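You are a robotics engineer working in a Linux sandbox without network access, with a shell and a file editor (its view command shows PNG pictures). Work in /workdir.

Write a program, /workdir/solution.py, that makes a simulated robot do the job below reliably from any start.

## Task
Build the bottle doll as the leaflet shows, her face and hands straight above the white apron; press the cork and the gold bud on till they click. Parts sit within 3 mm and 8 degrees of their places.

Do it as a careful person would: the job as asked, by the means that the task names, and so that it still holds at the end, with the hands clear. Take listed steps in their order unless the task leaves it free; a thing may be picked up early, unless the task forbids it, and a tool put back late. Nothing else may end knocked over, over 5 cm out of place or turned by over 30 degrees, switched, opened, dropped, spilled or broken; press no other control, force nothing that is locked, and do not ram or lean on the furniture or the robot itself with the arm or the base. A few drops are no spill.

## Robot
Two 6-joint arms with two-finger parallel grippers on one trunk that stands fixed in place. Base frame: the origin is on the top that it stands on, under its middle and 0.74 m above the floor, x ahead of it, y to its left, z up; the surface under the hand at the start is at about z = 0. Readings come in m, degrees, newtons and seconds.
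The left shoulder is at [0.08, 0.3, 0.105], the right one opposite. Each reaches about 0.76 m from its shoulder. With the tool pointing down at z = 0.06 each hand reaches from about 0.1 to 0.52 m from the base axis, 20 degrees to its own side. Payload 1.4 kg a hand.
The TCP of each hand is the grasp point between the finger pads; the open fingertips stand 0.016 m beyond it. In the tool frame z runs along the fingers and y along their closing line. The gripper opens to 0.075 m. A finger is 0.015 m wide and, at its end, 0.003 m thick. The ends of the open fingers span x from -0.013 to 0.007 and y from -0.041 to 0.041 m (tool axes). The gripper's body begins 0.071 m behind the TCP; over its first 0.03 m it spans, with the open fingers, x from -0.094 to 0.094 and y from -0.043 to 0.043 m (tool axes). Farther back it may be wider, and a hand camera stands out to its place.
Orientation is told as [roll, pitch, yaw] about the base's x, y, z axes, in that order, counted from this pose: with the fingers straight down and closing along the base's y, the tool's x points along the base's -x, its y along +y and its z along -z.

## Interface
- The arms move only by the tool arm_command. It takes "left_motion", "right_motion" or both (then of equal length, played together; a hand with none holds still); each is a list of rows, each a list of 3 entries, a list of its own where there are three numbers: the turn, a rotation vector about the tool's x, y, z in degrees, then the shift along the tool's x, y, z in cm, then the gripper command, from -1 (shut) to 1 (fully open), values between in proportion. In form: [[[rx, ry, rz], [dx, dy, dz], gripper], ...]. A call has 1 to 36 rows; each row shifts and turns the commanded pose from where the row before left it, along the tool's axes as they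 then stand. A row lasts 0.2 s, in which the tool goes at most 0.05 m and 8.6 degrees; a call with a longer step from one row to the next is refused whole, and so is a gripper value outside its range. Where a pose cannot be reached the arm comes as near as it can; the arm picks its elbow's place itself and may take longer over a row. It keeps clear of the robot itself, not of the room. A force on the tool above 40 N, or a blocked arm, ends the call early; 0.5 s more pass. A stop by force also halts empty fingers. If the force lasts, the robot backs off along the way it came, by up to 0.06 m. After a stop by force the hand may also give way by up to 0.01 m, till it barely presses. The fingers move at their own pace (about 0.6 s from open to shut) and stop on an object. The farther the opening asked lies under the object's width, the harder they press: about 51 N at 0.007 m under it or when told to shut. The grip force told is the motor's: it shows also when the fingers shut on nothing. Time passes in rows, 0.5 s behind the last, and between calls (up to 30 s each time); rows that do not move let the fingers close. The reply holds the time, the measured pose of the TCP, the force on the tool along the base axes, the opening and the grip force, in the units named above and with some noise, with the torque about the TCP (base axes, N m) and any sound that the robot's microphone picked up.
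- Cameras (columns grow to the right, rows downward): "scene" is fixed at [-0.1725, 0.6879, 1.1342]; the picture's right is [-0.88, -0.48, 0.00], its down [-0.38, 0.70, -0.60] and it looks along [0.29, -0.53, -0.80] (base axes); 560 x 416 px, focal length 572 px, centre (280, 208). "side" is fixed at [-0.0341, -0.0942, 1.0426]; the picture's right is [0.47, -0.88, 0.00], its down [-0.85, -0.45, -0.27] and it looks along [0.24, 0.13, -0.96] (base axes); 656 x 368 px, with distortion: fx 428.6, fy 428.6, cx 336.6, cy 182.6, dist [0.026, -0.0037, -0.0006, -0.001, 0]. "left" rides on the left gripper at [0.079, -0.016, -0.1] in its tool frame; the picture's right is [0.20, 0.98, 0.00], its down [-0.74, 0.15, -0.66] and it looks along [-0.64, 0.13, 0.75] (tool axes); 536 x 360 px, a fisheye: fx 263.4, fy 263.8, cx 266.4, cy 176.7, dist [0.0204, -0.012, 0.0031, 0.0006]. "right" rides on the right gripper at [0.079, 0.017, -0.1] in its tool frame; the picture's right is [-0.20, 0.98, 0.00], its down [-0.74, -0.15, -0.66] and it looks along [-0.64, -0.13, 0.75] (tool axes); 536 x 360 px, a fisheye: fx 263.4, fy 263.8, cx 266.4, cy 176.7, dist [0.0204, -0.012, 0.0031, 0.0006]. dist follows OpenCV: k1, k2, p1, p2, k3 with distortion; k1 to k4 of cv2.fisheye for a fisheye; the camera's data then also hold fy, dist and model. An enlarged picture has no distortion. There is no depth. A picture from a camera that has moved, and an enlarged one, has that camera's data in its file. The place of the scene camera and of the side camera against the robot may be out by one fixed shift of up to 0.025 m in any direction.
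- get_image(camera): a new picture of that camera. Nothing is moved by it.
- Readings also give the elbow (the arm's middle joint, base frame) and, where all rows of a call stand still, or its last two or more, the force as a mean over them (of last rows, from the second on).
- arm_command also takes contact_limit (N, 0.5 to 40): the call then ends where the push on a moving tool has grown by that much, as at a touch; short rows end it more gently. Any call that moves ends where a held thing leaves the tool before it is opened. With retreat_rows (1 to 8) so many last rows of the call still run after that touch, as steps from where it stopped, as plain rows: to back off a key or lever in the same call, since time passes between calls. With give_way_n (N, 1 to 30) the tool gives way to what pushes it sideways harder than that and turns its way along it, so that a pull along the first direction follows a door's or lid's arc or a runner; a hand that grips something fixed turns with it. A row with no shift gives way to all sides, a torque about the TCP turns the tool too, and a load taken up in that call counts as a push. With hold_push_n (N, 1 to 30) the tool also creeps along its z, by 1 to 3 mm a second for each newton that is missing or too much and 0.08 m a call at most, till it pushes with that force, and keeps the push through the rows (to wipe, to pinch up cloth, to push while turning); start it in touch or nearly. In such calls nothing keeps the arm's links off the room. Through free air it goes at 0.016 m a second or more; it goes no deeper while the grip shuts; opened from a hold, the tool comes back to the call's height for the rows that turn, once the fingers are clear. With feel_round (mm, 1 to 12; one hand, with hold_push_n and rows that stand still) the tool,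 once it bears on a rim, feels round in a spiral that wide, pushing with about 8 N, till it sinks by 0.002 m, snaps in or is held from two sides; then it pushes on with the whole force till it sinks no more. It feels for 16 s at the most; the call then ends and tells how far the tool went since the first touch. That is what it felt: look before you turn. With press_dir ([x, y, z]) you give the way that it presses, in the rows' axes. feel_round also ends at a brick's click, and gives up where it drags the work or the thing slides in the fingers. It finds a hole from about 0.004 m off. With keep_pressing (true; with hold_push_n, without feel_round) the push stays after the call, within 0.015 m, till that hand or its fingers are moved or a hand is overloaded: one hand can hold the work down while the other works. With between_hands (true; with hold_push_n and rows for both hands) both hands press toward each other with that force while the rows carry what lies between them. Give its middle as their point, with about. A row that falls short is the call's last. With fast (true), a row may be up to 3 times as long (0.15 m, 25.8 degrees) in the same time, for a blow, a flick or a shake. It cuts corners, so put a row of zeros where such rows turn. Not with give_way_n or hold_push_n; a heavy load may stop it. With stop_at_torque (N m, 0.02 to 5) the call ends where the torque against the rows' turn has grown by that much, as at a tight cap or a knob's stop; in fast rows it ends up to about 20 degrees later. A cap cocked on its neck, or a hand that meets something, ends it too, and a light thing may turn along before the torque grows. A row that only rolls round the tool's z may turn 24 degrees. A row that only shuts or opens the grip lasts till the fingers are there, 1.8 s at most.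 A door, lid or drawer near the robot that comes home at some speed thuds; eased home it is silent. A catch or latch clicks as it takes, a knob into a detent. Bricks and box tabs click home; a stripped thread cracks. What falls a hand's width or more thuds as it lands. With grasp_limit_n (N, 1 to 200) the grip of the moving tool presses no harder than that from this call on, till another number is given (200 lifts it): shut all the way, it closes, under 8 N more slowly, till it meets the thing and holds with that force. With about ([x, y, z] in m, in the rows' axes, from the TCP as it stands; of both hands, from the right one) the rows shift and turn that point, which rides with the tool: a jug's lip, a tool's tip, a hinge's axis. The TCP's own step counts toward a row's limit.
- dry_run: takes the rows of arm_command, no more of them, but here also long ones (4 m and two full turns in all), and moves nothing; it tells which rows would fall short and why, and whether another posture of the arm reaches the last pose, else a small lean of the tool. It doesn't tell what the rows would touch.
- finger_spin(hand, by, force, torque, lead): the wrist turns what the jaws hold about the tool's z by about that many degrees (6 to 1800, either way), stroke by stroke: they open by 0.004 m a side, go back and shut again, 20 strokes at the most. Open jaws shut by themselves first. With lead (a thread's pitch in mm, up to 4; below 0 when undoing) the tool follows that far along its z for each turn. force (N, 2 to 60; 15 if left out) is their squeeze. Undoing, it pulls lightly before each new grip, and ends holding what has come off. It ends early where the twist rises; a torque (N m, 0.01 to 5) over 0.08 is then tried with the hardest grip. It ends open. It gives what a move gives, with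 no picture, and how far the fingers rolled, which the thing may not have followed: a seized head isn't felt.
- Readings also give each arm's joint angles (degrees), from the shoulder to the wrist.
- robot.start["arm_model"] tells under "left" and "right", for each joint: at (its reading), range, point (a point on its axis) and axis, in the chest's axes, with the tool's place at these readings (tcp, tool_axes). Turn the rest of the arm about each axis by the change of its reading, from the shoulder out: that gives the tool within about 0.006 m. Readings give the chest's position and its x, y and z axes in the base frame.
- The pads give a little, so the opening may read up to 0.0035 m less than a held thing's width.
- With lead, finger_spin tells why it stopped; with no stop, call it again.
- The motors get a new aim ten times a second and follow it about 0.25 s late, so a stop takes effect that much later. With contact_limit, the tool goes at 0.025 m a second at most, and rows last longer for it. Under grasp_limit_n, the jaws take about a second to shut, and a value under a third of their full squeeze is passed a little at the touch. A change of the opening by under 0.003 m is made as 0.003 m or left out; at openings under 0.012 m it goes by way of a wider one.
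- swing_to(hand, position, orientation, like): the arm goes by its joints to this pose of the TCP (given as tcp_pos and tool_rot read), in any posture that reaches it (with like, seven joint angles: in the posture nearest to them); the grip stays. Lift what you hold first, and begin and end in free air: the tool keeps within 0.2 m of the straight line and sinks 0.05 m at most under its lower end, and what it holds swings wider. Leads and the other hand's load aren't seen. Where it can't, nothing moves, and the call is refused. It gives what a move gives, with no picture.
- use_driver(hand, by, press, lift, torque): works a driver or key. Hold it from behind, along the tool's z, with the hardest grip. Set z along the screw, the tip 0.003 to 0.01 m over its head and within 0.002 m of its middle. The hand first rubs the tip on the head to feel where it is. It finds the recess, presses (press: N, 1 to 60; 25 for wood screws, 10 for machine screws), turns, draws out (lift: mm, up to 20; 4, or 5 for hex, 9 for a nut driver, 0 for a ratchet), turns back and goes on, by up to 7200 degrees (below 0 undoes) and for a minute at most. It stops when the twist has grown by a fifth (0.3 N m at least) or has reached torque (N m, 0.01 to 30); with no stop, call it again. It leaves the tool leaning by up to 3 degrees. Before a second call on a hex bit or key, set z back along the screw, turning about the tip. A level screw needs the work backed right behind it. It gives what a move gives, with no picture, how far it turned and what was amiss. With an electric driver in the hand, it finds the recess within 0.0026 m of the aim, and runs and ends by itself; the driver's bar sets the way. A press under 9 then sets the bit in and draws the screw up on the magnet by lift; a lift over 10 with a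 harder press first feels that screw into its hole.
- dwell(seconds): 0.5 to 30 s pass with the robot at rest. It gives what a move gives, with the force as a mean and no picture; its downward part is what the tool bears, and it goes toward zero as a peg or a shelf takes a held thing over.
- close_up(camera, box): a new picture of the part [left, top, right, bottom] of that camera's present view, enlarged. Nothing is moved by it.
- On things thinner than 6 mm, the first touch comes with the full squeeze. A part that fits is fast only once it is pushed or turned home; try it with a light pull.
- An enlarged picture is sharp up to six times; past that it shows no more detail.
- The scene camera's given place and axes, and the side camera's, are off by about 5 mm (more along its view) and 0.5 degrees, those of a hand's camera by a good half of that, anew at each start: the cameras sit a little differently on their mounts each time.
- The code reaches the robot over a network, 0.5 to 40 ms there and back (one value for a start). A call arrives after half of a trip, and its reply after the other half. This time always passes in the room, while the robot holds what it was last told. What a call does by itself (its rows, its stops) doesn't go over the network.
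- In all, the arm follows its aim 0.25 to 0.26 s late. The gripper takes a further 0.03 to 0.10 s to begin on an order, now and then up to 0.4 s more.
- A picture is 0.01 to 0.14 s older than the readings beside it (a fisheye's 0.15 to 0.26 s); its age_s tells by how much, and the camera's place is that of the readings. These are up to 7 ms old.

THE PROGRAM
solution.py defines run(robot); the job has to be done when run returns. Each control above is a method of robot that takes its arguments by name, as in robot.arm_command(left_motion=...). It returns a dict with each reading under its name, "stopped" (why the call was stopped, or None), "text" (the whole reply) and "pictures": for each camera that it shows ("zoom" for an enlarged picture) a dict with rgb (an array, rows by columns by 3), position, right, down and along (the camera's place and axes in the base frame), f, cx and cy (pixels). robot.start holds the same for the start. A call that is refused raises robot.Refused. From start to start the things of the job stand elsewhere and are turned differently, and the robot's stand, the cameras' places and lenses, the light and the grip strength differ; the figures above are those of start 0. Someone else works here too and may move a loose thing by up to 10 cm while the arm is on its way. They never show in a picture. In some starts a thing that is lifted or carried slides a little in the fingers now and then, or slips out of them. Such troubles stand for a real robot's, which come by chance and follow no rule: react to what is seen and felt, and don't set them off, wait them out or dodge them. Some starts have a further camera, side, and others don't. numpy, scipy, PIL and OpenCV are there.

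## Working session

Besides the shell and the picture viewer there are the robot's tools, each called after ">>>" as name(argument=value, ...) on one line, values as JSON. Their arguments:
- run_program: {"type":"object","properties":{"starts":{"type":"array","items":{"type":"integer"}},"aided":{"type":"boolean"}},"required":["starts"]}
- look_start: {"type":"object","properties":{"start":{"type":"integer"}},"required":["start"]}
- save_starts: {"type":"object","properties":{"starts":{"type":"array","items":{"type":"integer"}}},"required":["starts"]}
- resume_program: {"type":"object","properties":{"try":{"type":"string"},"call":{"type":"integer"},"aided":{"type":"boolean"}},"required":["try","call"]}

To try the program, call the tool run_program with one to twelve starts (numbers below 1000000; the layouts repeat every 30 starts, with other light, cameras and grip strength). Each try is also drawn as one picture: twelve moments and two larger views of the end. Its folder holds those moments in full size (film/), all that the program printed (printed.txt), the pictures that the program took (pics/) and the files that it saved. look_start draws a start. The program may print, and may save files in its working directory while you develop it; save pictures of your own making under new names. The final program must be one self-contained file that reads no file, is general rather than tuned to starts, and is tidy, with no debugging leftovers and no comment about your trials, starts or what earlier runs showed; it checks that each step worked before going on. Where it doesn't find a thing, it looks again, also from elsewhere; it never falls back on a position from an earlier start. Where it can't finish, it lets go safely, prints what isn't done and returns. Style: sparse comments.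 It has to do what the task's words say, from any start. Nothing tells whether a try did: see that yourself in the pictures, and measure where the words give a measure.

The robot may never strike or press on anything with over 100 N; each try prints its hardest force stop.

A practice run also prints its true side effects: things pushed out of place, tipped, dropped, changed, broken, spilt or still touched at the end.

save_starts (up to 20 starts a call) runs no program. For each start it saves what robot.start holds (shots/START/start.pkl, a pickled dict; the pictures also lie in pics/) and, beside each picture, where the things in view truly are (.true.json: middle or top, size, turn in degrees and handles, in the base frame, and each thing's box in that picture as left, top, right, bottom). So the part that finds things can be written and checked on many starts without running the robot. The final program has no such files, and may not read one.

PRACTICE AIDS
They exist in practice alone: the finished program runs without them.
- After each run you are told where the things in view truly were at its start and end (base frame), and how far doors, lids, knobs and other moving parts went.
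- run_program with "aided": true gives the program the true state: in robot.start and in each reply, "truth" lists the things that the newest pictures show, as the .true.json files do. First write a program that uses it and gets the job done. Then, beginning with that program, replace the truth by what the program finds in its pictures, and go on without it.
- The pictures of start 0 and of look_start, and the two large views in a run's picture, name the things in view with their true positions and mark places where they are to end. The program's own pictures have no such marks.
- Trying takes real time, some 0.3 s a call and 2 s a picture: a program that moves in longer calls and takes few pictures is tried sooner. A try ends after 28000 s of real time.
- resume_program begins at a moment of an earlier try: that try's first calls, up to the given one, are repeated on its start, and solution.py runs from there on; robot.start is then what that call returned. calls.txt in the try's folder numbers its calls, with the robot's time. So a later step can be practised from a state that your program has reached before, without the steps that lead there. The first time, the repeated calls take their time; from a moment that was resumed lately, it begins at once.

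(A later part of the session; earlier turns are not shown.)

```bash
cd /workdir && cat src/e_belief.py src/f_scene.py
```

```text
# ---------------------------------------------------------------- what is where

# An arm's errors: joint zeros, shift and tilt of its foot, sag per N m, and a rest that wanders with posture.
WANDER = spread(0.8, 0.15)
ARM_MEAN = np.r_[np.zeros(9), np.array([0, -1, 0.04, 0.1, 0.1, 0.4]) * DEG, np.zeros(6)]
ARM_SPREAD = np.r_[np.array([0.7, 0.8, 1.2, 3, 2, 2]) * DEG, 20, 12, 10,
                   np.array([0.4, 0.5, 0.04, 0.08, 0.2, 0.3]) * DEG, WANDER]
BASE_PLAY = 0.13 * DEG


def gravity_torques(T, axes, points):
    masses = [(1.1, points[..., 2, :], 1), (0.9, points[..., 3, :], 2), (0.9, apply(T, [[-44, 0, -90]])[..., 0, :], 4)]
    return np.stack([sum(np.sum(np.cross(at - points[..., j, :], -0.00981 * kg * EZ) * axes[..., j, :], -1)
                         for kg, at, last in masses if j <= last) for j in (1, 2, 3, 4)], -1)


class Belief:
    """A Kalman filter over both arms' errors, the camera mounts and the pose of each thing on its parent."""

    def __init__(self, reply):
        self.P, self.at = np.zeros((0, 0)), {}
        self.parent, self.local = {}, {}
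        self.error, self.read, self.gap, self.play = {}, {}, {}, {}
        for side in SIDE:
            self._reset(side, np.diag(ARM_SPREAD ** 2))
            self.error[side], self.read[side], self.play[side] = ARM_MEAN.copy(), read_pose(reply, side), 0.0
            T, J = self.trace(side)
            self.update(J[:3], (inv(T) @ self.read[side])[:3, 3], 16 * np.eye(3))
            mount = inv(self.read[side]) @ Picture(reply["pictures"][side], side).told
            self.put(side + " camera", side, mount, spread(3, 0.35))
        self.note(reply)

    def _reset(self, name, covariance):
        if name not in self.at:
            self.at[name] = slice(len(self.P), len(self.P) + len(covariance))
            self.P = np.pad(self.P, (0, len(covariance)))
        i = self.at[name]
        self.P[i], self.P[:, i] = 0, 0
        self.P[i, i] = covariance

    def put(self, name, parent, T, sigma, about=(0, 0, 0)):
        self.parent[name], self.local[name] = parent, T
        self._reset(name, np.zeros((6, 6)))
        self.loosen(name, sigma, about)

    def loosen(self, name, sigma, about=(0, 0, 0)):
        A = adjoint(pose(p=about)) * sigma
        self.P[self.at[name], self.at[name]] += A @ A.T

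    def forget(self, name):
        self.parent.pop(name, None)

    def recast(self, name, T):
        """Moves a thing's own frame by T without moving the thing, as its symmetry allows."""
        self.local[name] = self.local[name] @ T
        J = np.zeros((6, len(self.P)))
        J[:, self.at[name]] = adjoint(inv(T))
        self._substitute(name, J)

    def hand_over(self, name, parent):
        (T, J), (base, K) = self.trace(name), self.trace(parent)
        self.parent[name], self.local[name] = parent, inv(base) @ T
        self._substitute(name, J - adjoint(inv(self.local[name])) @ K)

    def _substitute(self, name, J):
        A = np.eye(len(self.P))
        A[self.at[name]] = J
        self.P = A @ self.P @ A.T

    def note(self, reply):
        for side in SIDE:
            before, now = self.read[side], read_pose(reply, side)
            turn = inverse(now, side)[0] - inverse(before, side)[0]
            self.play[side] = np.clip(self.play[side] + turn, -BASE_PLAY, BASE_PLAY)
            step = untwist(inv(before) @ now)
            kept = np.exp(-norm(step[:3]) / 200 - norm(step[3:]) / (50 * DEG))
            i = np.arange(len(self.P))[self.at[side]][-6:]
            self.P[i] *= kept
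            self.P[:, i] *= kept
            self.P[i, i] += (1 - kept ** 2) * WANDER ** 2
            self.error[side][-6:] *= kept
            self.read[side], self.gap[side] = now, 1000 * reply[side + "_finger_gap"]

    def _stand_error(self, side):
        R, foot = rot(np.r_[self.error[side][9:11], 0]), foot_of(side)
        return pose(R, foot + self.error[side][6:9] - R @ foot)

    def _joint_errors(self, side, q):
        errors = self.error[side][:6] + 0 * q
        errors[..., 1:5] += self.error[side][11:15] * gravity_torques(*forward(q, side, True))
        errors[..., 0] -= self.play[side]
        return errors

    def truly(self, side, q):
        """Where the hand is when its joints read q."""
        return self._stand_error(side) @ forward(q + self._joint_errors(side, q), side) @ twist(self.error[side][15:])

    def joints_for(self, side, T):
        q = inverse(inv(self._stand_error(side)) @ T @ inv(twist(self.error[side][15:])), side)
        return q - self._joint_errors(side, q - self.error[side][:6])

    def joints(self, side):
        return inverse(self.read[side], side)

    def where(self, name):
        if name in SIDE:
            return self.truly(name, self.joints(name))
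        return pose() if name == "table" else self.where(self.parent[name]) @ self.local[name]

    def trace(self, name):
        """A thing's pose, and how its twist depends on the state."""
        J = np.zeros((6, len(self.P)))
        if name == "table":
            return pose(), J
        if name in SIDE:
            T, axes, points = forward(self.joints(name), name, True)
            joints = adjoint(inv(T)) @ np.c_[np.cross(points, axes), axes].T
            foot = adjoint(inv(T) @ pose(p=points[0]))[:, :5]
            J[:, self.at[name]] = np.c_[joints, foot, joints[:, 1:5] * gravity_torques(T, axes, points), np.eye(6)]
            return self.where(name), J
        base, J = self.trace(self.parent[name])
        J = adjoint(inv(self.local[name])) @ J
        J[:, self.at[name]] += np.eye(6)
        return base @ self.local[name], J

    def update(self, J, miss, noise, gate=np.inf):
        """Takes in a measurement J @ state = miss unless it is too surprising; tells how surprising it was."""
        S = J @ self.P @ J.T + noise
        surprise = float(np.sqrt(miss @ np.linalg.solve(S, miss)))
        if surprise > gate:
            return surprise
        K = np.linalg.solve(S, J @ self.P).T
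        A = np.eye(len(self.P)) - K @ J
        self.P = A @ self.P @ A.T + K @ noise @ K.T
        for name, i in self.at.items():
            if name in SIDE:
                self.error[name] += (K @ miss)[i]
            else:
                self.local[name] = self.local[name] @ twist((K @ miss)[i])
        return surprise

    def stand(self, name, height, gate=np.inf):
        """Takes in that the thing stands upright at that height."""
        T, J = self.trace(name)
        A = np.zeros((3, 6))
        A[0, :3], A[1:, 3:] = T[2, :3], T[:2, :3]
        miss = np.r_[height - T[2, 3], rotvec(swing(T[:3, 2], EZ))[:2]]
        return self.update(A @ J, miss, np.diag([0.3, 0.2 * DEG, 0.2 * DEG]) ** 2, gate) <= gate


BOARDS = ("left board", "right board")
LEAFLET_ROOM = Solid([np.vstack([LEAFLET.V - 6 * EX, LEAFLET.V + 120 * EX])], "white")
FAR = 30.0


def other(side):
    return "right" if side == "left" else "left"


def balls_at(X, radius):
    return np.c_[X, np.full(len(X), radius)]


def link_points(q, side):
    """Points along the forearm and wrist."""
    points = forward(q, side, True)[2]
    elbow, knuckle, wrist = (points[..., j, None, :] for j in (2, 3, 4))
    return np.concatenate([elbow + (knuckle - elbow) * np.linspace(0, 1, 7)[:, None], (knuckle + wrist) / 2, wrist], -2)


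class Scene(Belief):
    """The belief with shapes: what covers what in a picture, and how much room a hand has."""

    def __init__(self, reply):
        super().__init__(reply)
        self.kit = make_kit()
        self.shapes = {name: part.shape for name, part in self.kit.items()}
        self.shapes.update({BOARDS[0]: BOARD, BOARDS[1]: BOARD, "leaflet": LEAFLET})
        self.floor = 150.0

    def things(self):
        return [name for name in self.shapes if name in self.parent]

    def holder(self, name):
        while name not in SIDE and name != "table":
            name = self.parent[name]
        return name

    def carried(self, side):
        return [name for name in self.things() if self.holder(name) == side]

    def centre(self, name):
        return apply(self.where(name), [self.kit[name].centre])[0]

    def support(self, X):
        height = np.zeros(np.shape(X)[:-1])
        for name in BOARDS:
            if name in self.parent:
                T = self.where(name)
                height[(np.abs((X - T[:3, 3]) @ T[:3, :2]) < BOARD.V.max(0)[:2]).all(-1)] = BOARD_TOP
        return height

    def above_ground(self, X):
        clear = X[..., 2] - self.floor
        for name, solid in zip(BOARDS + ("leaflet",), (BOARD, BOARD, LEAFLET_ROOM)):
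            if name in self.parent:
                T = self.where(name)
                clear = np.minimum(clear, solid.distance((X - T[:3, 3]) @ T[:3, :3]))
        return clear

    def thing_balls(self, side, skip=()):
        """Balls (x, y, z, radius) that stand for everything on the table."""
        balls = [balls_at(np.outer(spaced(0, 600, 40), EZ), 85)]
        for name in self.things():
            if name in skip or self.holder(name) == side:
                continue
            shape, T = self.shapes[name], self.where(name)
            if name in self.kit:
                balls.append(balls_at(apply(T, shape.points[:int(60 + 4 * shape.radius)]), 1.0))
            else:
                edges = shape.creases[shape.creases[:, 2] > BOARD_TOP - 1, :3]
                balls.append(balls_at(apply(T, edges), 8 if name == "leaflet" else 0))
            if name == "right board":
                balls.append(balls_at(apply(T, PEGS[:-2]), 3.5))
        return np.vstack(balls)

    def arm_balls(self, side, T=None):
        T = self.where(side) if T is None else T
        gap = self.gap[side] / 2
        hand = [[-1, y, 8, 12] for y in (gap, -gap)] + [[-10, y, -12, 20] for y in (gap, -gap)]
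        hand += [[x, y, z, 30] for x, z in ((-18, -42), (-18, -72), (-50, -62), (-80, -72)) for y in (gap + 8, 0, -gap - 8)]
        hand += [[-44, 0, z, 40] for z in (-110, -150, -190)] + [[x, 0, -115, 28] for x in (0, 40, 85)]
        hand = np.array(hand, float)
        balls = np.vstack([np.c_[apply(T, hand[:, :3]), hand[:, 3]], balls_at(link_points(self.joints_for(side, T), side), 48)])
        return balls + [0, 0, 0, 8]

    def clearance(self, side, T, gap, balls, carrying=True):
        """For each hand pose, the least distance from the ground and the balls, up to FAR."""
        hand = hand_shape(round(gap))
        corners = apply(T, hand.V)
        clear = np.minimum((self.above_ground(corners) - hand.V_padding).min(-1), FAR)
        own_foot = np.maximum(norm(corners[..., :2] - foot_of(side)[:2]) - 75, corners[..., 2] - 190)
        links = link_points(self.joints_for(side, T), side)
        clear = np.minimum.reduce([clear, own_foot.min(-1), self.above_ground(links).min(-1) - 45])
        coarse = np.vstack([balls[balls[:, 3] > 4], balls[balls[:, 3] <= 4][::12]])
        clear = np.minimum(clear, (norm(links[:, :, None] - coarse[:, :3]) - coarse[:, 3]).min((1, 2)) - 48)
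        movers = [(hand, T)]
        for name in self.carried(side) if carrying else ():
            held = T @ inv(self.where(side)) @ self.where(name)
            clear = np.minimum(clear, self.above_ground(apply(held, self.shapes[name].points[:80])).min(-1))
            movers.append((self.shapes[name], held))
        for shape, poses in movers:
            X = apply(inv(poses), balls[:, :3])
            reach = (balls[:, 3] + FAR)[:, None]
            i, j = np.nonzero(((X > shape.V.min(0) - reach) & (X < shape.V.max(0) + reach)).all(-1))
            np.minimum.at(clear, i, shape.distance(X[i, j]) - balls[j, 3])
        return clear

    def covers(self, side, camera, skip=(), hands=True):
        back = inv(camera)
        covers = [(self.shapes[name], back @ self.where(name)) for name in self.things() if name not in skip]
        if hands:
            covers += [(hand_shape(round(self.gap[s]), s != side), back @ self.where(s)) for s in SIDE]
        return covers

    def sight(self, side, name):
        """A thing's pose in a camera's frame, and how its twist depends on the state."""
        (camera, K), (T, J) = self.trace(side + " camera"), self.trace(name)
        M = inv(camera) @ T
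        return M, J - adjoint(inv(M)) @ K

    def absorb(self, side, name, shape, fit, gate=np.inf):
        M, J = self.sight(side, name)
        middle = fit.points[0].mean(0)
        ray = middle - inv(fit.T)[:3, 3]
        size = np.sqrt(np.mean(np.sum((fit.points[0] - middle) * fit.points[1], 1) ** 2))
        doubt = np.diag(spread(0.1 + 0.0006 * norm(ray), 0.1 + 8 / shape.radius) ** 2)
        doubt[:3, :3] += np.outer(ray, ray) * (0.002 + 0.06 / size) ** 2
        A = fit.root @ adjoint(pose(p=middle))
        miss = fit.rest - fit.root @ untwist(inv(fit.T) @ M)
        return self.update(fit.root @ J, miss, np.eye(6) + A @ doubt @ A.T, gate)

    def match(self, pic, shape, M, C, covers):
        """The best fit to the picture around pose M with covariance C."""
        X, m = shape.outline(inv(M)[:3, 3], 100)[:2]
        if not len(X):
            return Fit(M)
        J = np.c_[m, np.cross(X, m)]
        wide = 2.5 * np.sqrt(np.percentile(np.einsum("ij,jk,ik->i", J, C, J), 70))
        middle = apply(M, [shape.middle])[0]
        fine = max(0.9, 3 * norm(middle) / pic.f[0])
        first = np.clip(wide, 1.5 * fine, max(0.3 * shape.radius if isinstance(shape, Solid) else 5, 2 * fine))
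        reaches = np.r_[np.geomspace(first, fine, 2 + int(np.log(first / fine) / 0.6)), fine]
        prior = M, np.linalg.inv(np.linalg.cholesky(C))
        starts = [M]
        if wide > 1.5 * first:
            turns = np.arange(6) * np.pi / 3
            sideways = np.c_[np.cos(turns), np.sin(turns), 0 * turns] @ swing(EZ, middle).T
            starts += list(shifted(M, sideways * min(0.6 * wide, 2 * first)))
        if len(starts) > 1:
            M = max((refine(shape, pic, T, reaches[:2], covers, prior, 150) for T in starts), key=lambda f: f.score).T
        return refine(shape, pic, M, reaches, covers, prior)

    def measure(self, pic, name, moved=None):
        """Refines a thing's pose from a picture just taken. moved: how far it may have been pushed unnoticed."""
        side, shape = pic.camera, self.shapes[name]
        M, J = self.sight(side, name)
        covers = self.covers(side, self.where(side + " camera"), [name])
        A = adjoint(pose(p=shape.middle))
        C = J @ self.P @ J.T + A @ np.diag(spread(0.25, 0.4) ** 2) @ A.T
        fit, loose = self.match(pic, shape, M, C, covers), False
        if moved is not None:
            second = self.match(pic, shape, M, C + A @ np.diag(moved ** 2) @ A.T, covers)
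            if second.score > 1.12 * fit.score + 0.02:
                fit, loose = second, True
        paint = paint_score(shape, pic, fit.T, covers) if name in self.kit else 1
        seen = fit.count >= 30 and fit.score > 0.2 and paint > 0.45
        surprise = -1  #D
        if seen:
            if loose:
                self.loosen(name, moved, shape.middle)
            surprise = self.absorb(side, name, shape, fit, 9)
            if surprise > 9 and moved is not None:
                self.loosen(name, moved, shape.middle)
                surprise = self.absorb(side, name, shape, fit, 9)
            seen = surprise <= 9
        DBG.measured(self, pic, name, M, fit, paint, loose, surprise, seen)  #D
        return seen

    def measure_fingers(self, pic):
        side = pic.camera
        M, J = self.sight(side, side)
        shape = hand_shape(round(self.gap[side]), False)
        fit = self.match(pic, shape, M, J @ self.P @ J.T + np.diag(spread(0.3, 0.1) ** 2), ())
        DBG.measured(self, pic, "fingers", M, fit, 1, False, -1, fit.score > 0.25)  #D
        return fit.score > 0.25 and self.absorb(side, side, shape, fit, 6) <= 6
```

```bash
cd /workdir && cat src/g_arm.py src/h_plan.py
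```

```text
# ---------------------------------------------------------------- moving

class Setback(Exception):
    """A step didn't go as planned; the job takes stock and tries again."""


def resting_pose(side):
    return pose(tool_rot(0, 35 * DEG), [320, 385 * SIDE[side], 255])


class Arm:
    """One arm. Poses given to it are true ones; aim is the pose that its motors have been told."""

    def __init__(self, robot, scene, side):
        self.robot, self.scene, self.side = robot, scene, side
        self.aim, self.opening = scene.read[side], 75.0
        self.gain, self.reply = np.ones(3, np.float32), robot.start

    @property
    def T(self):
        return self.scene.where(self.side)

    def reading_for(self, T):
        return forward(self.scene.joints_for(self.side, T), self.side)

    def send(self, aims, rest=0):
        aims = np.array([self.aim, *aims, *[aims[-1]] * rest])
        steps = untwist(inv(aims[:-1]) @ aims[1:])
        rows = [[(d[3:] / DEG).tolist(), (d[:3] / 10).tolist(), self.opening / 37.5 - 1] for d in steps]
        for first in range(0, len(rows), 36):
            try:
                self.reply = self.robot.arm_command(**{self.side + "_motion": rows[first:first + 36]})
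            except self.robot.Refused as refusal:
                raise Setback(f"a move was refused: {refusal}")
            self.scene.note(self.reply)
            self.aim = aims[min(first + 36, len(rows))]
            trouble = self.reply["stopped"] or next((key for key in self.reply if "out of reach" in key), None)
            if trouble:
                self.aim = self.scene.read[self.side]
                raise Setback(f"the {self.side} arm stopped: {trouble}")

    def follow(self, dense, speed, rest):
        """Runs along closely spaced aims, easing in and out."""
        steps = untwist(inv(dense[:-1]) @ dense[1:])
        effort = np.r_[0, np.cumsum(np.maximum(norm(steps[:, :3]) / speed, norm(steps[:, 3:]) / (7.5 * DEG)) + 1e-9)]
        count = int(effort[-1]) + 1 + 2 * (effort[-1] > 1.5)
        pace = np.minimum(1, np.minimum(np.arange(1, count + 1), np.arange(count, 0, -1)) / 2.5)
        pace = pace if pace.sum() >= effort[-1] else np.ones(count)
        at = np.interp(np.cumsum(pace) / pace.sum() * effort[-1], effort, np.arange(len(dense)))
        i = np.minimum(at.astype(int), len(steps) - 1)
        self.send(dense[i] @ twist(steps[i] * (at - i)[:, None]), rest)

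    def glide(self, T, speed=14, rest=1):
        self.follow(blend(self.aim, self.reading_for(T), np.linspace(0, 1, 12)), speed, rest)

    def nudge(self, T, speed=5, gain=1.0):
        """Moves the aim by as much as the hand is off T, so that friction and sag drop out."""
        read = self.scene.read[self.side]
        aim = self.aim @ twist(gain * untwist(inv(read) @ self.reading_for(T)))
        self.follow(blend(self.aim, aim, np.linspace(0, 1, 4)), speed, 1)

    def lag(self):
        return (self.aim - self.scene.read[self.side])[:3, 3]

    def settle(self, T, tolerance=0.6):
        for _ in range(4):
            off = untwist(inv(self.T) @ T)
            if norm(off[:3]) < tolerance and norm(off[3:]) < 0.8 * DEG or norm(self.lag()) > 7:
                break
            self.nudge(T, gain=0.85)

    def relax(self):
        self.follow(blend(self.aim, self.scene.read[self.side], np.linspace(0, 1, 4)), 5, 1)

    def grip(self, opening):
        opening = float(np.clip(opening, 0, 75))
        if opening != self.opening:
            self.opening = opening
            self.send([self.aim], 2)

    def route(self, goal):
        """Joint-space waypoints to the goal that keep clear of everything, or None."""
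        scene, side = self.scene, self.side
        balls = np.vstack([scene.thing_balls(side), scene.arm_balls(other(side))])
        start, end = inverse(self.aim, side), scene.joints_for(side, goal)
        ends = np.array([self.T, goal])
        tight = scene.clearance(side, ends, scene.gap[side], balls)

        def free(a, b):
            q = a + np.outer(np.linspace(0, 1, 4 + int(np.abs(b - a).max() / (1.8 * DEG))), b - a)
            T = scene.truly(side, q)
            away = norm(T[:, None, :3, 3] - ends[:, :3, 3])
            needed = np.minimum(14, (tight - 2 + 0.12 * away).min(1))
            return (scene.clearance(side, T, scene.gap[side], balls) >= needed).all()

        def stops(poses):
            q = scene.joints_for(side, np.array(poses))
            return list(q[slack_of(q) > 3 * DEG])

        def near(T):
            return stops([shifted(T, h * EZ - back * T[:3, 2]) for h, back in ((45, 0), (0, 60), (90, 30), (40, 110))])

        if free(start, end):
            return [end]
        rng = np.random.default_rng(0)
        hubs = stops([resting_pose(side)] + [
            pose(tool_rot(h, rng.uniform(25, 70) * DEG), foot_of(side) + rotz(h) @ [rng.uniform(200, 380), 0, rng.uniform(90, 240)])
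            for h in rng.uniform(-1.1, 1.1, 14)])
        options = [[a] for a in near(self.T) + near(goal) + hubs] + [[a, b] for a in near(self.T) for b in near(goal) + hubs]
        options += [[a, b] for a in hubs for b in near(goal)] + [[a, h, b] for a in near(self.T) for h in hubs[:3] for b in near(goal)]
        options.sort(key=lambda way: np.sum(norm(np.diff([start, *way, end], axis=0)) + 0.2))
        known = {}
        for way in options:
            legs = [(tuple(a), tuple(b)) for a, b in zip([start] + way, way + [end])]
            if all(known.get(leg, True) for leg in legs) and all(
                    known[leg] if leg in known else known.setdefault(leg, free(*np.array(leg))) for leg in legs):
                return way + [end]
        return None

    def travel(self, way):
        for q in way:
            start = inverse(self.aim, self.side)
            dense = forward(start + np.outer(np.linspace(0, 1, 60), q - start), self.side)
            self.follow(dense, 30 if self.scene.carried(self.side) else 40, int(q is way[-1]))

    def picture(self, points=None, margin=0.0):
        """A new picture from this hand: the whole view, or enlarged around the points."""
        if points is None:
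            data = self.robot.get_image(camera=self.side)["pictures"][self.side]
        else:
            whole = Picture(self.robot.start["pictures"][self.side], self.side)
            X = apply(inv(self.scene.where(self.side + " camera")), points)
            uv, pad = whole.project(X), (margin * whole.f[0] / norm(X))[:, None]
            low, high = (uv - pad).min(0), (uv + pad).max(0)
            half = int(np.clip((high - low).max() / 2, 45, whole.size.min() / 2 - 1))
            u, v = np.clip((low + high) / 2, half, whole.size - half).astype(int).tolist()
            data = self.robot.close_up(camera=self.side, box=[u - half, v - half, u + half, v + half])["pictures"]["zoom"]
        pic = Picture(data, self.side)
        pic.gain, pic.joints, pic.gap = self.gain, {s: self.scene.joints(s) for s in SIDE}, dict(self.scene.gap)
        return pic


# ---------------------------------------------------------------- planning

HOVER, STAND_OFF, LIFT = 16.0, 48.0, 32.0


@lru_cache(maxsize=None)
def grips_on(part):
    """Tool poses in the part's frame, with a cost for gripping near the edge of the pads."""
    seats = [(7 - m, 16 - m, m) for m in (10, 8, 6.5, 5.2, 4.2, 3.3)] + [(-0.5, 16 - m, m) for m in (7, 5.5, 4.4)]
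    seats = np.array([s for s in seats if s[2] > (4 if part.holds[0] > 8 else 0) and s[2] > (7.5 if part.holds[0] > 22 else 0)])
    slants = np.array([0, 28, -28, 50, -50] if part.paint == "black" else [0]) * DEG
    turn, slant, lean, height, k = grid(spaced(0, 345, 15) * DEG, slants, spaced(-180, 172.5, 7.5) * DEG, part.holds, range(len(seats)))
    if part.paint == "green":
        turn = np.where(np.sin(turn) >= 0, 1, -1) * np.pi / 2 + wrap(2 * turn + np.pi) / 4.5
    R = rotz(turn) @ rot(np.outer(slant, EX)) @ tool_rot(0, lean)
    x, z, margin = seats[k].T
    G = pose(R, np.outer(height, EZ) - x[:, None] * R[..., 0] - z[:, None] * R[..., 2])
    return G, 4 / margin + 0.3 * np.abs(slant) + 0.004 * (height - part.holds[0])


def posture_cost(q):
    slack = slack_of(q)
    return np.where(slack > 3 * DEG, 4 * DEG / np.maximum(slack, 0.01) + 0.12 * (q[..., 4] ** 2 + q[..., 5] ** 2), np.inf)


def outward(side, point):
    return bearing(point - foot_of(side))


def backed(T, distances):
    return shifted(T, -np.multiply.outer(distances, T[:3, 2]))


def cheapest(cost, most):
    order = np.argsort(cost, axis=None)[:most]
    return order[np.isfinite(cost.ravel()[order])]


class Planner:
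    def __init__(self, scene):
        self.scene = scene

    def reachable(self, side, T, slack=2 * DEG):
        return (slack_of(self.scene.joints_for(side, T)) > slack).all()

    def view(self, side, point, distance, rise, azimuth=None, skip=(), avoid=(), gap=0):
        """A hand pose whose camera sees the point from about that distance, elevation and compass direction."""
        scene = self.scene
        turn, lean, bank, across = grid(spaced(-135, 135, 15), spaced(-40, 100, 7), [-25, 0, 25], [-0.4, 0, 0.4])
        R, mount = tool_rot(outward(side, point) + turn * DEG, lean * DEG, bank * DEG), scene.local[side + " camera"]
        rays = np.einsum("nij,nj->ni", R @ mount[:3, :3], unit(np.c_[across, -0.27 + 0 * across, 1 + 0 * across]))
        T = pose(R, point - distance * rays - R @ mount[:3, 3])
        q = scene.joints_for(side, T)
        cost = posture_cost(q) + 3 * np.abs(np.arcsin(-rays[:, 2]) - rise) + 0.25 * norm(q - scene.joints(side)) + 0.6 * np.abs(across)
        if azimuth is not None:
            cost += 1.5 * np.abs(wrap(bearing(rays)[:, None] - np.atleast_1d(azimuth))).min(1)
        lowest = (apply(T, hand_shape(round(gap)).V)[..., 2]).min(1)
        cost[(lowest < scene.floor + 62) | (T[:, 0, 3] > (470 if scene.floor else 560))] = np.inf
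        balls = np.vstack([scene.thing_balls(side), *[scene.arm_balls(other(side), H) for H in avoid]])
        covers = scene.covers(side, pose(), skip, False) + [(hand_shape(round(scene.gap[other(side)])), H) for H in avoid[:1]]
        probes = point + np.array([[0, 0, 0], [8, 0, 4], [-8, 0, 4], [0, 8, 4], [0, -8, 4]])
        for chunk in np.array_split(cheapest(cost, 900), 30):
            for i in chunk[scene.clearance(side, T[chunk], gap, balls) > 20] if len(chunk) else ():
                eye = (T[i] @ mount)[:3, 3]
                if not any(s.blocks(apply(inv(H), [eye])[0], apply(inv(H), probes), 0).any() for s, H in covers):
                    return T[i]
        return None

    def open_grips(self, side, name):
        """The grips on a part as it lies that the arm reaches without touching the ground, with their costs."""
        scene, part = self.scene, self.scene.kit[name]
        G, cost = grips_on(part)
        T = scene.where(name)
        keep = (G[:, :3, 2] @ T[2, :3] < (0.1 if name == "cork" or T[2, 3] > 60 else -0.5)) & (G[:, :3, 0] @ T[2, :3] < 0.75)
        G, cost, H = G[keep], cost[keep], T @ G[keep]
        hand = hand_shape(round(part.width + 8))
        keep = (apply(H, hand.V)[..., 2] - hand.V_padding).min(1) > 1.2
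        G, cost, H = G[keep], cost[keep], H[keep]
        cost = cost + posture_cost(scene.joints_for(side, H)) + 0.5 * np.abs(H[:, 2, 1])
        keep = np.isfinite(cost)
        G, cost, H = G[keep], cost[keep], H[keep]
        keep = (scene.above_ground(apply(H, hand.V)) - hand.V_padding).min(1, initial=FAR) > 1.2
        return G[keep], cost[keep]

    def opening_for(self, side, name, H, held_at=None, extras=(22, 14, 8), least=1.0):
        """How wide the fingers can open around the part with the hand at H, or None if they can't get there."""
        scene, part = self.scene, self.scene.kit[name]
        path = backed(H, np.array([0, 12, 28, STAND_OFF]))
        own = apply(inv(path) @ (scene.where(name) if held_at is None else held_at), part.shape.points)
        if not self.reachable(side, path) or hand_shape(round(part.width + 2.5)).distance(own[0]).min() < -0.2:
            return None
        balls = scene.thing_balls(side, [name])
        for extra in extras:
            gap = round(part.width + extra)
            if hand_shape(gap).distance(own).min() > 2.2 and scene.clearance(side, path, gap, balls, False).min() > least:
                return gap
        return None

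    def can_pick(self, side, name, G):
        H = self.scene.where(name) @ G
        return self.reachable(side, shifted(H, LIFT * EZ)) and self.opening_for(side, name, H) is not None

    def can_put(self, side, name, goal, G, rise):
        scene, H = self.scene, goal @ G
        path = shifted(H, np.outer(np.linspace(0, rise, 6), EZ))
        if not self.reachable(side, path) or self.opening_for(side, name, H, goal, (14, 8), 0.5) is None:
            return False
        return scene.clearance(side, path, scene.kit[name].width, scene.thing_balls(side, [name]), False).min() > 0.5

    def best_move(self, side, name, G, cost, goals, rise):
        """The cheapest workable grip and goal; goals and cost have a row for each choice and a column for each grip."""
        H, held = goals @ G, self.scene.holder(name) == side
        cost = cost + np.maximum(*(posture_cost(self.scene.joints_for(side, shifted(H, h * EZ))) for h in (0, rise)))
        picks, tries = {}, 0
        for k in cheapest(cost, 4000):
            choice, i = divmod(k, len(G))
            if i not in picks:
                picks[i], tries = 3 * (held or self.can_pick(side, name, G[i])), tries + 1
            if picks[i] or held:
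                if self.can_put(side, name, goals[choice, i], G[i], rise):
                    return cost[choice, i], G[i], goals[choice, i]
                picks[i], tries = picks[i] - 1, tries + 1
            if tries > 250:
                break
        return None

    def grips(self, side, name):
        if self.scene.holder(name) == side:
            return inv(self.scene.local[name])[None], np.zeros(1)
        return self.open_grips(side, name)

    def onto_doll(self, side, name):
        scene, part = self.scene, self.scene.kit[name]
        G, cost = self.grips(side, name)
        level = np.abs(G[:, 2, 1]) < 0.3
        G, cost = G[level], cost[level]
        seat = scene.where("bottle") @ pose(p=part.seat * EZ)
        heading = outward(side, seat[:3, 3]) - bearing(seat[:3, 0]) - (bearing(G[:, :3, 1]) - np.pi / 2)
        spins = 0 * heading[None] if part.faces else heading + spaced(-60, 60, 15)[:, None] * DEG
        return self.best_move(side, name, G, cost, seat @ pose(rotz(spins)), part.entry - part.seat + HOVER)

    def room_at(self, X, skip):
        """How far each spot is from things and from steps in the ground."""
        balls = self.scene.thing_balls(None, skip)
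        balls = balls[balls[:, 2] < 100][::2]
        return np.array([(norm(balls[:, :2] - x[:2]) - balls[:, 3]).min() for x in X])

    def work_spot(self):
        """A free spot on the table that both hands reach well."""
        X = np.stack(grid(spaced(240, 480, 10), spaced(-180, 180, 10), [0.0]), -1)
        room, reach = self.room_at(X, ["bottle"]), np.maximum(*(norm((X - foot_of(s))[:, :2]) for s in SIDE))
        cost = np.abs(reach - 390) / 100 + np.maximum(300 - X[:, 0], 0) / 100 + (np.maximum(85 - room, 0) / 40) ** 2
        cost[(self.scene.support(X) > 0) | (room < 36) | (self.scene.above_ground(X + 5 * EZ) < 4)] = np.inf
        return X[cost.argmin()] if np.isfinite(cost.min()) else self.scene.where("bottle")[:3, 3]

    def bottle_move(self, side, spot):
        """Brings the bottle to the spot with its apron as nearly toward the robot as one grip allows."""
        G, cost = self.grips(side, "bottle")
        yaws = spaced(-180, 172.5, 7.5) * DEG
        goals = np.repeat(pose(rotz(np.pi + yaws), spot)[:, None], len(G), 1)
        return self.best_move(side, "bottle", G, cost + 2.5 * np.maximum(np.abs(yaws) - 0.1, 0)[:, None], goals, LIFT)

    def turn_spots(self, side, name):
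        X = np.stack(grid(spaced(160, 440, 15), spaced(-470, 420, 15), [0.0]), -1)
        reach = norm((X - foot_of(side))[:, :2])
        X, reach = X[(reach > 170) & (reach < 380)], reach[(reach > 170) & (reach < 380)]
        X[:, 2] = self.scene.support(X)
        room = self.room_at(X, [name])
        cost = np.abs(reach - 255) / 150 + (np.maximum(80 - room, 0) / 40) ** 2 + np.maximum(np.abs(X[:, 1]) - 380, 0) / 60
        if "bottle" in self.scene.parent and name != "bottle":
            cost += np.maximum(150 - norm((X - self.scene.where("bottle")[:3, 3])[:, :2]), 0) / 40
        cost[room < self.scene.kit[name].width / 2 + 8] = np.inf
        spots = []
        while len(spots) < 3 and np.isfinite(cost.min()):
            spots.append(X[cost.argmin()])
            cost[norm(X - spots[-1]) < 70] = np.inf
        return spots

    def turn_over(self, side, name):
        """A grip, and a pose to set the part down in, that bring it nearest to standing the way it is needed."""
        scene, part = self.scene, self.scene.kit[name]
        G, grip_cost = self.grips(side, name)
        keep = np.argsort(grip_cost + np.random.default_rng(0).uniform(0, 0.5, len(G)))[:1500]
        G, grip_cost = G[keep], grip_cost[keep]
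        turn, lean, bank = grid(spaced(-120, 120, 15), spaced(-45, 52.5, 7.5), spaced(-40, 40, 8))
        hand, doll = hand_shape(round(part.width + 8)), scene.where("bottle")
        for spot in self.turn_spots(side, name) if len(G) else ():
            away = outward(side, spot)
            R = tool_rot(away + turn * DEG, lean * DEG, bank * DEG)
            low = (R[:, 2] @ hand.V.T - hand.V_padding).min(1)
            arm_cost = posture_cost(scene.joints_for(side, pose(R, spot + 25 * EZ))) + np.where(low < -30, np.inf, 0)
            R, low, arm_cost = (a[np.isfinite(arm_cost)] for a in (R, low, arm_cost))
            tilted = np.einsum("jab,ib->jia", R, G[:, 2, :3])
            tilt = np.arccos(np.clip(np.abs(tilted[..., 2]) if part.flips else tilted[..., 2], -1, 1))
            cost = 2 * tilt + 0.6 * np.clip(tilt - 0.25, 0, 1) * (1 - np.cos(bearing(tilted) - away))
            if part.faces:
                front = np.einsum("jab,ib->jia", R, G[:, 0, :3])
                wanted = bearing(doll[:3, 0]) + away - outward(side, doll[:3, 3])
                cost += 0.6 * np.maximum(np.abs(wrap(bearing(front) - wanted)) - 0.3, 0)
            ups, which = np.unique(R[:, 2].round(4), axis=0, return_inverse=True)
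            bottom = np.array([(H @ ups.T).min(0) for H in apply(inv(G), part.shape.points[:200])]).T[which.ravel()]
            drop = np.maximum(bottom - low[:, None] + 1.3, 0.3)
            cost += np.where(drop < 6, 0.08 * drop, np.inf) + 0.5 * grip_cost + 0.5 * arm_cost[:, None]
            best = np.argsort(cost, 0)[:4]
            columns = np.arange(len(G))
            goals = pose(R[best]) @ inv(G)
            middle = goals[..., :3, :3] @ part.centre + goals[..., :3, 3]
            goals[..., :2, 3] += spot[:2] - middle[..., :2]
            goals[..., 2, 3] += spot[2] + (drop - bottom)[best, columns]
            move = self.best_move(side, name, G, 2 * cost[best, columns], goals, LIFT)
            if move:
                return move
        return None
```

```bash
cd /workdir && cat dev/lib.py dev/e4.py dev/exp.py dev/log0.py; ls runs shots | head -80; ls shots/0 shots/0/pics; python3 -c "
import json;d=json.load(open('shots/0/pics/000_scene.true.json'));print(json.dumps(d)[:2500])"
```

```text
import pickle,time,sys,glob,os,json
for f in sorted(glob.glob('/workdir/src/*.py')): exec(compile(open(f).read(),f,'exec'))
np.set_printoptions(precision=2,suppress=True,linewidth=200)
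_s=open('/workdir/dev/models.py').read();exec(_s[_s.index('def overlay'):])
def go(R):
    arms={s:Arm0(R,s) for s in('left','right')}
    tr={t['name']:t for t in R.start['truth'] if 'size' in t}
    for s,a in arms.items():
        a.line(pose(tool_rot(0,10*DEG),[390,300*SIDE[s],170]))
        a.goto(pose(tool_rot(0,30*DEG),[330,380*SIDE[s],250]))
    x=tr['dress bottle']['centre'][0]
    if abs(x-0.311)<0.002: jobs=(('left',['yarn sash','bodice','pearl necklace','long-stemmed cork','dress bottle']),('right',['dress bottle']))
    elif abs(x-0.432)<0.002: jobs=(('right',['doll head','yarn pad','large water pot','small water pot','gold bud']),)
    else: jobs=(('right',['doll head','yarn pad','large water pot','small water pot','gold bud']),('left',['bodice','long-stemmed cork']))
    for s,names in jobs:
        a=arms[s];sg=SIDE[s]
        for n in names:
            c=1000*np.array(tr[n]['centre']);az0=np.arctan2(c[1]-300*sg,c[0]-60)
            big=tr[n]['size'][2]>0.1;dist=250 if big else 190;prev=[]
            for daz,el in((0,70),(-90,25),(0,20),(90,25)):
                da,e=grid(np.arange(-120,121,10)*DEG,np.arange(15,80,5)*DEG)
                Rt=tool_rot(az0+da,np.pi/2-e-27*DEG);ray=Rt@a.X[:3,:3]@[0,-0.24,0.97]
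                B=pose(Rt,c-ray*dist-Rt@a.X[:3,3]);up=B.copy();up[:,2,3]=np.maximum(up[:,2,3],190 if s=='left' or big else 120)
                P=apply(B,[[0,40,16],[0,-40,16],[90,0,-110],[40,0,-110],[0,0,0],[-50,60,-50],[-50,-60,-50]])
                ok=(inverse(B,s)[1]>3*DEG)&(inverse(up,s)[1]>2*DEG)&(P[...,2].min(1)>75)&(norm(P[:,2,:2]-[60,300*sg])>140)&(P[...,0].max(1)<530)
                for o in('dress bottle','long-stemmed cork'):
                    if o in tr: ok&=((norm(P[...,:2]-1000*np.array(tr[o]['centre'][:2]))>50)|(P[...,2]>155)).all(1)
                if not ok.any(): continue
                i=np.argmin(np.where(ok,abs(da/DEG-daz)+3*abs(e/DEG-el),1e9))
                if i in prev: continue
                prev.append(i)
                a.goto(up[i],0);a.line(B[i])
                a.zoom(c,95 if big else 70 if n=='bodice' else 56,n)
                if big:
                    a.zoom(c+[0,0,40],52,n);a.zoom(c-[0,0,40],52,n)
                a.line(up[i],0)
        a.goto(pose(tool_rot(0,30*DEG),[330,400*sg,250]))
import pickle,time
np.set_printoptions(precision=2,suppress=True,linewidth=200)
class Log:
    def __init__(s,robot):
        s.r=robot;s.start=robot.start;s.Refused=robot.Refused;s.L=[('start',{},robot.start)];s.last=robot.start;s.f=open('notes.txt','w')
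    def __getattr__(s,n):
        def f(**k):
            r=getattr(s.r,n)(**k);s.L.append((n,k,r))
            if 'left_tcp_pos' in r: s.last=r
            return r
        return f
    def say(s,*a): print(*a,file=s.f,flush=True)
    def save(s): pickle.dump(s.L,open('log.pkl','wb'))
def rows_of(A,path,g):
    rows=[]
    for B in path:
        d=inv(A)@B;rows.append([(rotvec(d[:3,:3])/DEG).tolist(),(d[:3,3]/10).tolist(),float(g)]);A=B
    return rows
class Arm0:
    def __init__(s,R,side):
        s.R=R;s.side=side;s.C=read_pose(R.start,side);s.g=1;s.P=Picture(R.start['pictures'][side],side);s.X=inv(s.C)@s.P.told
    def send(s,path,still=1,**k):
        rows=rows_of(s.C,list(path)+[path[-1]]*still,s.g);s.C=path[-1]
        for i in range(0,len(rows),36):
            r=s.R.arm_command(**{s.side+'_motion':rows[i:i+36]},**k)
            bad=[(x,r[x]) for x in r if 'out of reach' in x]
            if r['stopped'] or bad:
                s.R.say('!!',r['stopped'],bad);s.C=read_pose(r,s.side);break
        return r
    def line(s,B,still=1,step=25,**k):
        d=untwist(inv(s.C)@B);n=int(max(norm(d[:3])/step,norm(d[3:])/(6*DEG)))+1
        return s.send(blend(s.C,B,np.arange(1,n+1)/n),still,**k)
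    def goto(s,B,still=1):
        q0=inverse(s.C,s.side)[0];q1,sl=inverse(B,s.side);assert sl>0
        P=forward(q0+np.outer(np.linspace(0,1,50),q1-q0),s.side);d=untwist(inv(P[:-1])@P[1:])
        n=int(49*max(norm(d[:,:3]).max()/40,norm(d[:,3:]).max()/(8*DEG)))+1
        return s.send(forward(q0+np.outer(np.arange(1,n+1)/n,q1-q0),s.side),still)
    def now(s): return read_pose(s.R.last,s.side)
    def zoom(s,X,h,tag=''):
        u=s.P.project(apply(inv(s.now()@s.X),[X]))[0];u=np.clip(u,h,s.P.size-h)
        r=s.R.close_up(camera=s.side,box=[int(u[0]-h),int(u[1]-h),int(u[0]+h),int(u[1]+h)]);s.R.L[-1][1]['tag']=tag
        return r
def run(robot):
    R=Log(robot)
    try: go(R)
    finally: R.save()
import pickle,time
np.set_printoptions(precision=4,suppress=True,linewidth=200)
class Log:
    def __init__(s,robot):
        s.r=robot;s.start=robot.start;s.Refused=robot.Refused;s.L=[('start',{},robot.start)];s.last=robot.start
    def __getattr__(s,n):
        def f(**k):
            r=getattr(s.r,n)(**k);s.L.append((n,k,r))
            if 'left_tcp_pos' in r: s.last=r
            return r
        return f
    def save(s): pickle.dump(s.L,open('log.pkl','wb'))
def pose(r,side): return T(rpy2R(r[side+'_tool_rot']),r[side+'_tcp_pos'])
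def show(r,side,tag=''):
    print(tag,side[0],'t',r['t'],np.array(r[side+'_tcp_pos'])*1000,r[side+'_tool_rot'],'F',r[side+'_contact_force'],'q',r[side+'_joint angles'],'gap',r[side+'_finger_gap'],r['stopped'] or '')
def rows_to(A,B,g,step=0.03,ang=7):
    w=rlog(A[:3,:3].T@B[:3,:3]);d=B[:3,3]-A[:3,3]
    n=int(max(1,np.ceil(np.linalg.norm(d)/step),np.ceil(np.linalg.norm(w)/D/ang)))
    return [[list(w/n/D),list(100*(A[:3,:3]@rot(w*i/n)).T@d/n),g] for i in range(n)]
class Arm0:
    def __init__(s,R,side):
        s.R=R;s.side=side;s.k=Kin(R.start,side);s.C=pose(R.start,side);s.g=1
    def q(s): return np.array(s.R.last[s.side+'_joint angles'])[[0,1,3,4,5,6]]
    def send(s,rows,**k):
        for i in range(0,len(rows),36):
            r=s.R.arm_command(**{s.side+'_motion':[[[float(x) for x in a],[float(x) for x in b],float(c)] for a,b,c in rows[i:i+36]]},**k)
            if r['stopped'] or any('out of reach' in x for x in r): print('!!',r['stopped'],[(x,r[x]) for x in r if 'out of reach' in x])
        return r
    def line(s,B,still=2,step=0.02,**k):
        r=s.send(rows_to(s.C,B,s.g,step,5)+[[[0,0,0],[0,0,0],s.g]]*still,**k);s.C=B.copy()
        if r['stopped']: s.C=pose(r,s.side)
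        return r
    def goto(s,B,still=2):
        q0=s.k.ik(s.C,s.q())[0];q1,ok=s.k.ik(B,q0)
        assert ok,q1
        n=int(np.ceil(np.abs(q1-q0).max()/3))+1;rows=[];A=s.C
        for i in range(1,n+1):
            M=s.k.fk(q0+(q1-q0)*i/n);rows+=rows_to(A,M,s.g);A=M
        r=s.send(rows+[[[0,0,0],[0,0,0],s.g]]*still);s.C=A
        return r
    def err(s):
        M=pose(s.R.last,s.side)
        return np.r_[(M[:3,3]-s.C[:3,3])*1000,rlog(M[:3,:3]@s.C[:3,:3].T)/D].round(1)
def camT(p):
    u,_,vt=np.linalg.svd(np.c_[p['right'],p['down'],p['along']]);return T(u@vt,p['position'])
def proj(p,Tc,X):
    x=(np.atleast_2d(X)-Tc[:3,3])@Tc[:3,:3]
    if p.get('model')=='fisheye':
        r=np.hypot(x[:,0],x[:,1]);th=np.arctan2(r,x[:,2]);k=p['dist']
        s=th*(1+k[0]*th**2+k[1]*th**4+k[2]*th**6+k[3]*th**8)/r
    else: s=1/x[:,2]
    return np.c_[p['f']*x[:,0]*s+p['cx'],p.get('fy',p['f'])*x[:,1]*s+p['cy']]
def zoom(R,cam,Tc,X,h):
    p=R.start['pictures'][cam];u=proj(p,Tc,X)[0];H,W=p['rgb'].shape[:2]
    u=np.clip(u,h,[W-h,H-h])
    return R.close_up(camera=cam,box=[int(u[0]-h),int(u[1]-h),int(u[0]+h),int(u[1]+h)])
runs:
003_start0
004_start10
005_start10
005_start12
006_start10
006_start24
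006_start8
007_start14
007_start2
007_start27

shots:
0
1
10
11
12
13
14
15
16
17
18
19
2
20
21
22
23
24
25
26
27
28
29
3
30
31
32
33
34
35
36
37
38
39
4
5
6
7
8
9
shots/0:
pics
start.pkl

shots/0/pics:
000_left.json
000_left.png
000_left.true.json
000_right.json
000_right.png
000_right.true.json
000_scene.json
000_scene.png
000_scene.true.json
000_side.json
000_side.png
000_side.true.json
{"time_s": 0.0, "things": [{"name": "dress bottle", "centre": [0.411, -0.005, 0.065], "size": [0.056, 0.056, 0.13], "yaw": -15.0, "tilt": 0, "foot_top_z": [0.0, 0.13], "box": [196, 171, 221, 216]}, {"name": "yarn sash", "centre": [0.28, 0.348, 0.023], "size": [0.042, 0.042, 0.01], "yaw": 83.0, "tilt": 0, "foot_top_z": [0.018, 0.029], "box": [157, 332, 177, 352]}, {"name": "bodice", "centre": [0.286, 0.26, 0.032], "size": [0.076, 0.048, 0.029], "yaw": -72.0, "tilt": 0, "foot_top_z": [0.018, 0.047], "box": [177, 293, 201, 323]}, {"name": "pearl necklace", "centre": [0.375, 0.337, 0.023], "size": [0.044, 0.044, 0.009], "yaw": 83.0, "tilt": 0, "foot_top_z": [0.018, 0.027], "box": [125, 309, 145, 328]}, {"name": "doll head", "centre": [0.195, -0.159, 0.036], "size": [0.039, 0.051, 0.036], "yaw": 27.0, "tilt": 0, "foot_top_z": [0.018, 0.054], "box": [306, 180, 322, 199]}, {"name": "yarn pad", "centre": [0.365, -0.385, 0.004], "size": [0.029, 0.028, 0.008], "yaw": 71.0, "tilt": 180, "foot_top_z": [0.0, 0.008], "box": [292, 117, 301, 126]}, {"name": "large water pot", "centre": [0.415, -0.133, 0.014], "size": [0.042, 0.04, 0.028], "yaw": -117.0, "tilt": 0, "foot_top_z": [0.0, 0.028], "box": [227, 163, 243, 178]}, {"name": "small water pot", "centre": [0.165, -0.306, 0.029], "size": [0.032, 0.03, 0.022], "yaw": 40.0, "tilt": 0, "foot_top_z": [0.018, 0.04], "box": [343, 152, 356, 164]}, {"name":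 "long-stemmed cork", "centre": [0.399, 0.242, 0.066], "size": [0.025, 0.025, 0.122], "yaw": 83.0, "tilt": 1, "foot_top_z": [0.005, 0.128], "box": [145, 256, 158, 286]}, {"name": "gold bud", "centre": [0.267, -0.249, 0.029], "size": [0.017, 0.016, 0.022], "yaw": 86.0, "tilt": 0, "foot_top_z": [0.018, 0.04], "box": [302, 155, 308, 163]}, {"name": "bodice board", "centre": [0.339, 0.296, 0.009], "size": [0.2, 0.24, 0.018], "yaw": -97.0, "tilt": 0, "foot_top_z": [0.0, 0.018], "box": [89, 262, 219, 380]}, {"name": "bead board", "centre": [0.272, -0.249, 0.014], "size": [0.2, 0.24, 0.028], "yaw": -94.0, "tilt": 0, "foot_top_z": [0.0, 0.028], "box": [246, 122, 360, 207]}, {"name": "doll leaflet", "centre": [0.591, -0.031, 0.133], "size": [0.42, 0.193, 0.265], "yaw": -89.0, "tilt": 0, "foot_top_z": [0.0, 0.265], "box": [56, 42, 230, 204]}, {"name": "yellow t-shirt", "centre": [0.533, 0.619, 0.032], "corners": [[0.432, 0.67, 0.004], [0.581, 0.501, 0.008], [0.632, 0.575, 0.002], [0.462, 0.719, 0.003]], "top_z": 0.111, "own_corners": [[0.454, 0.615, 0.001], [0.526, 0.623, 0.001], [0.58
```

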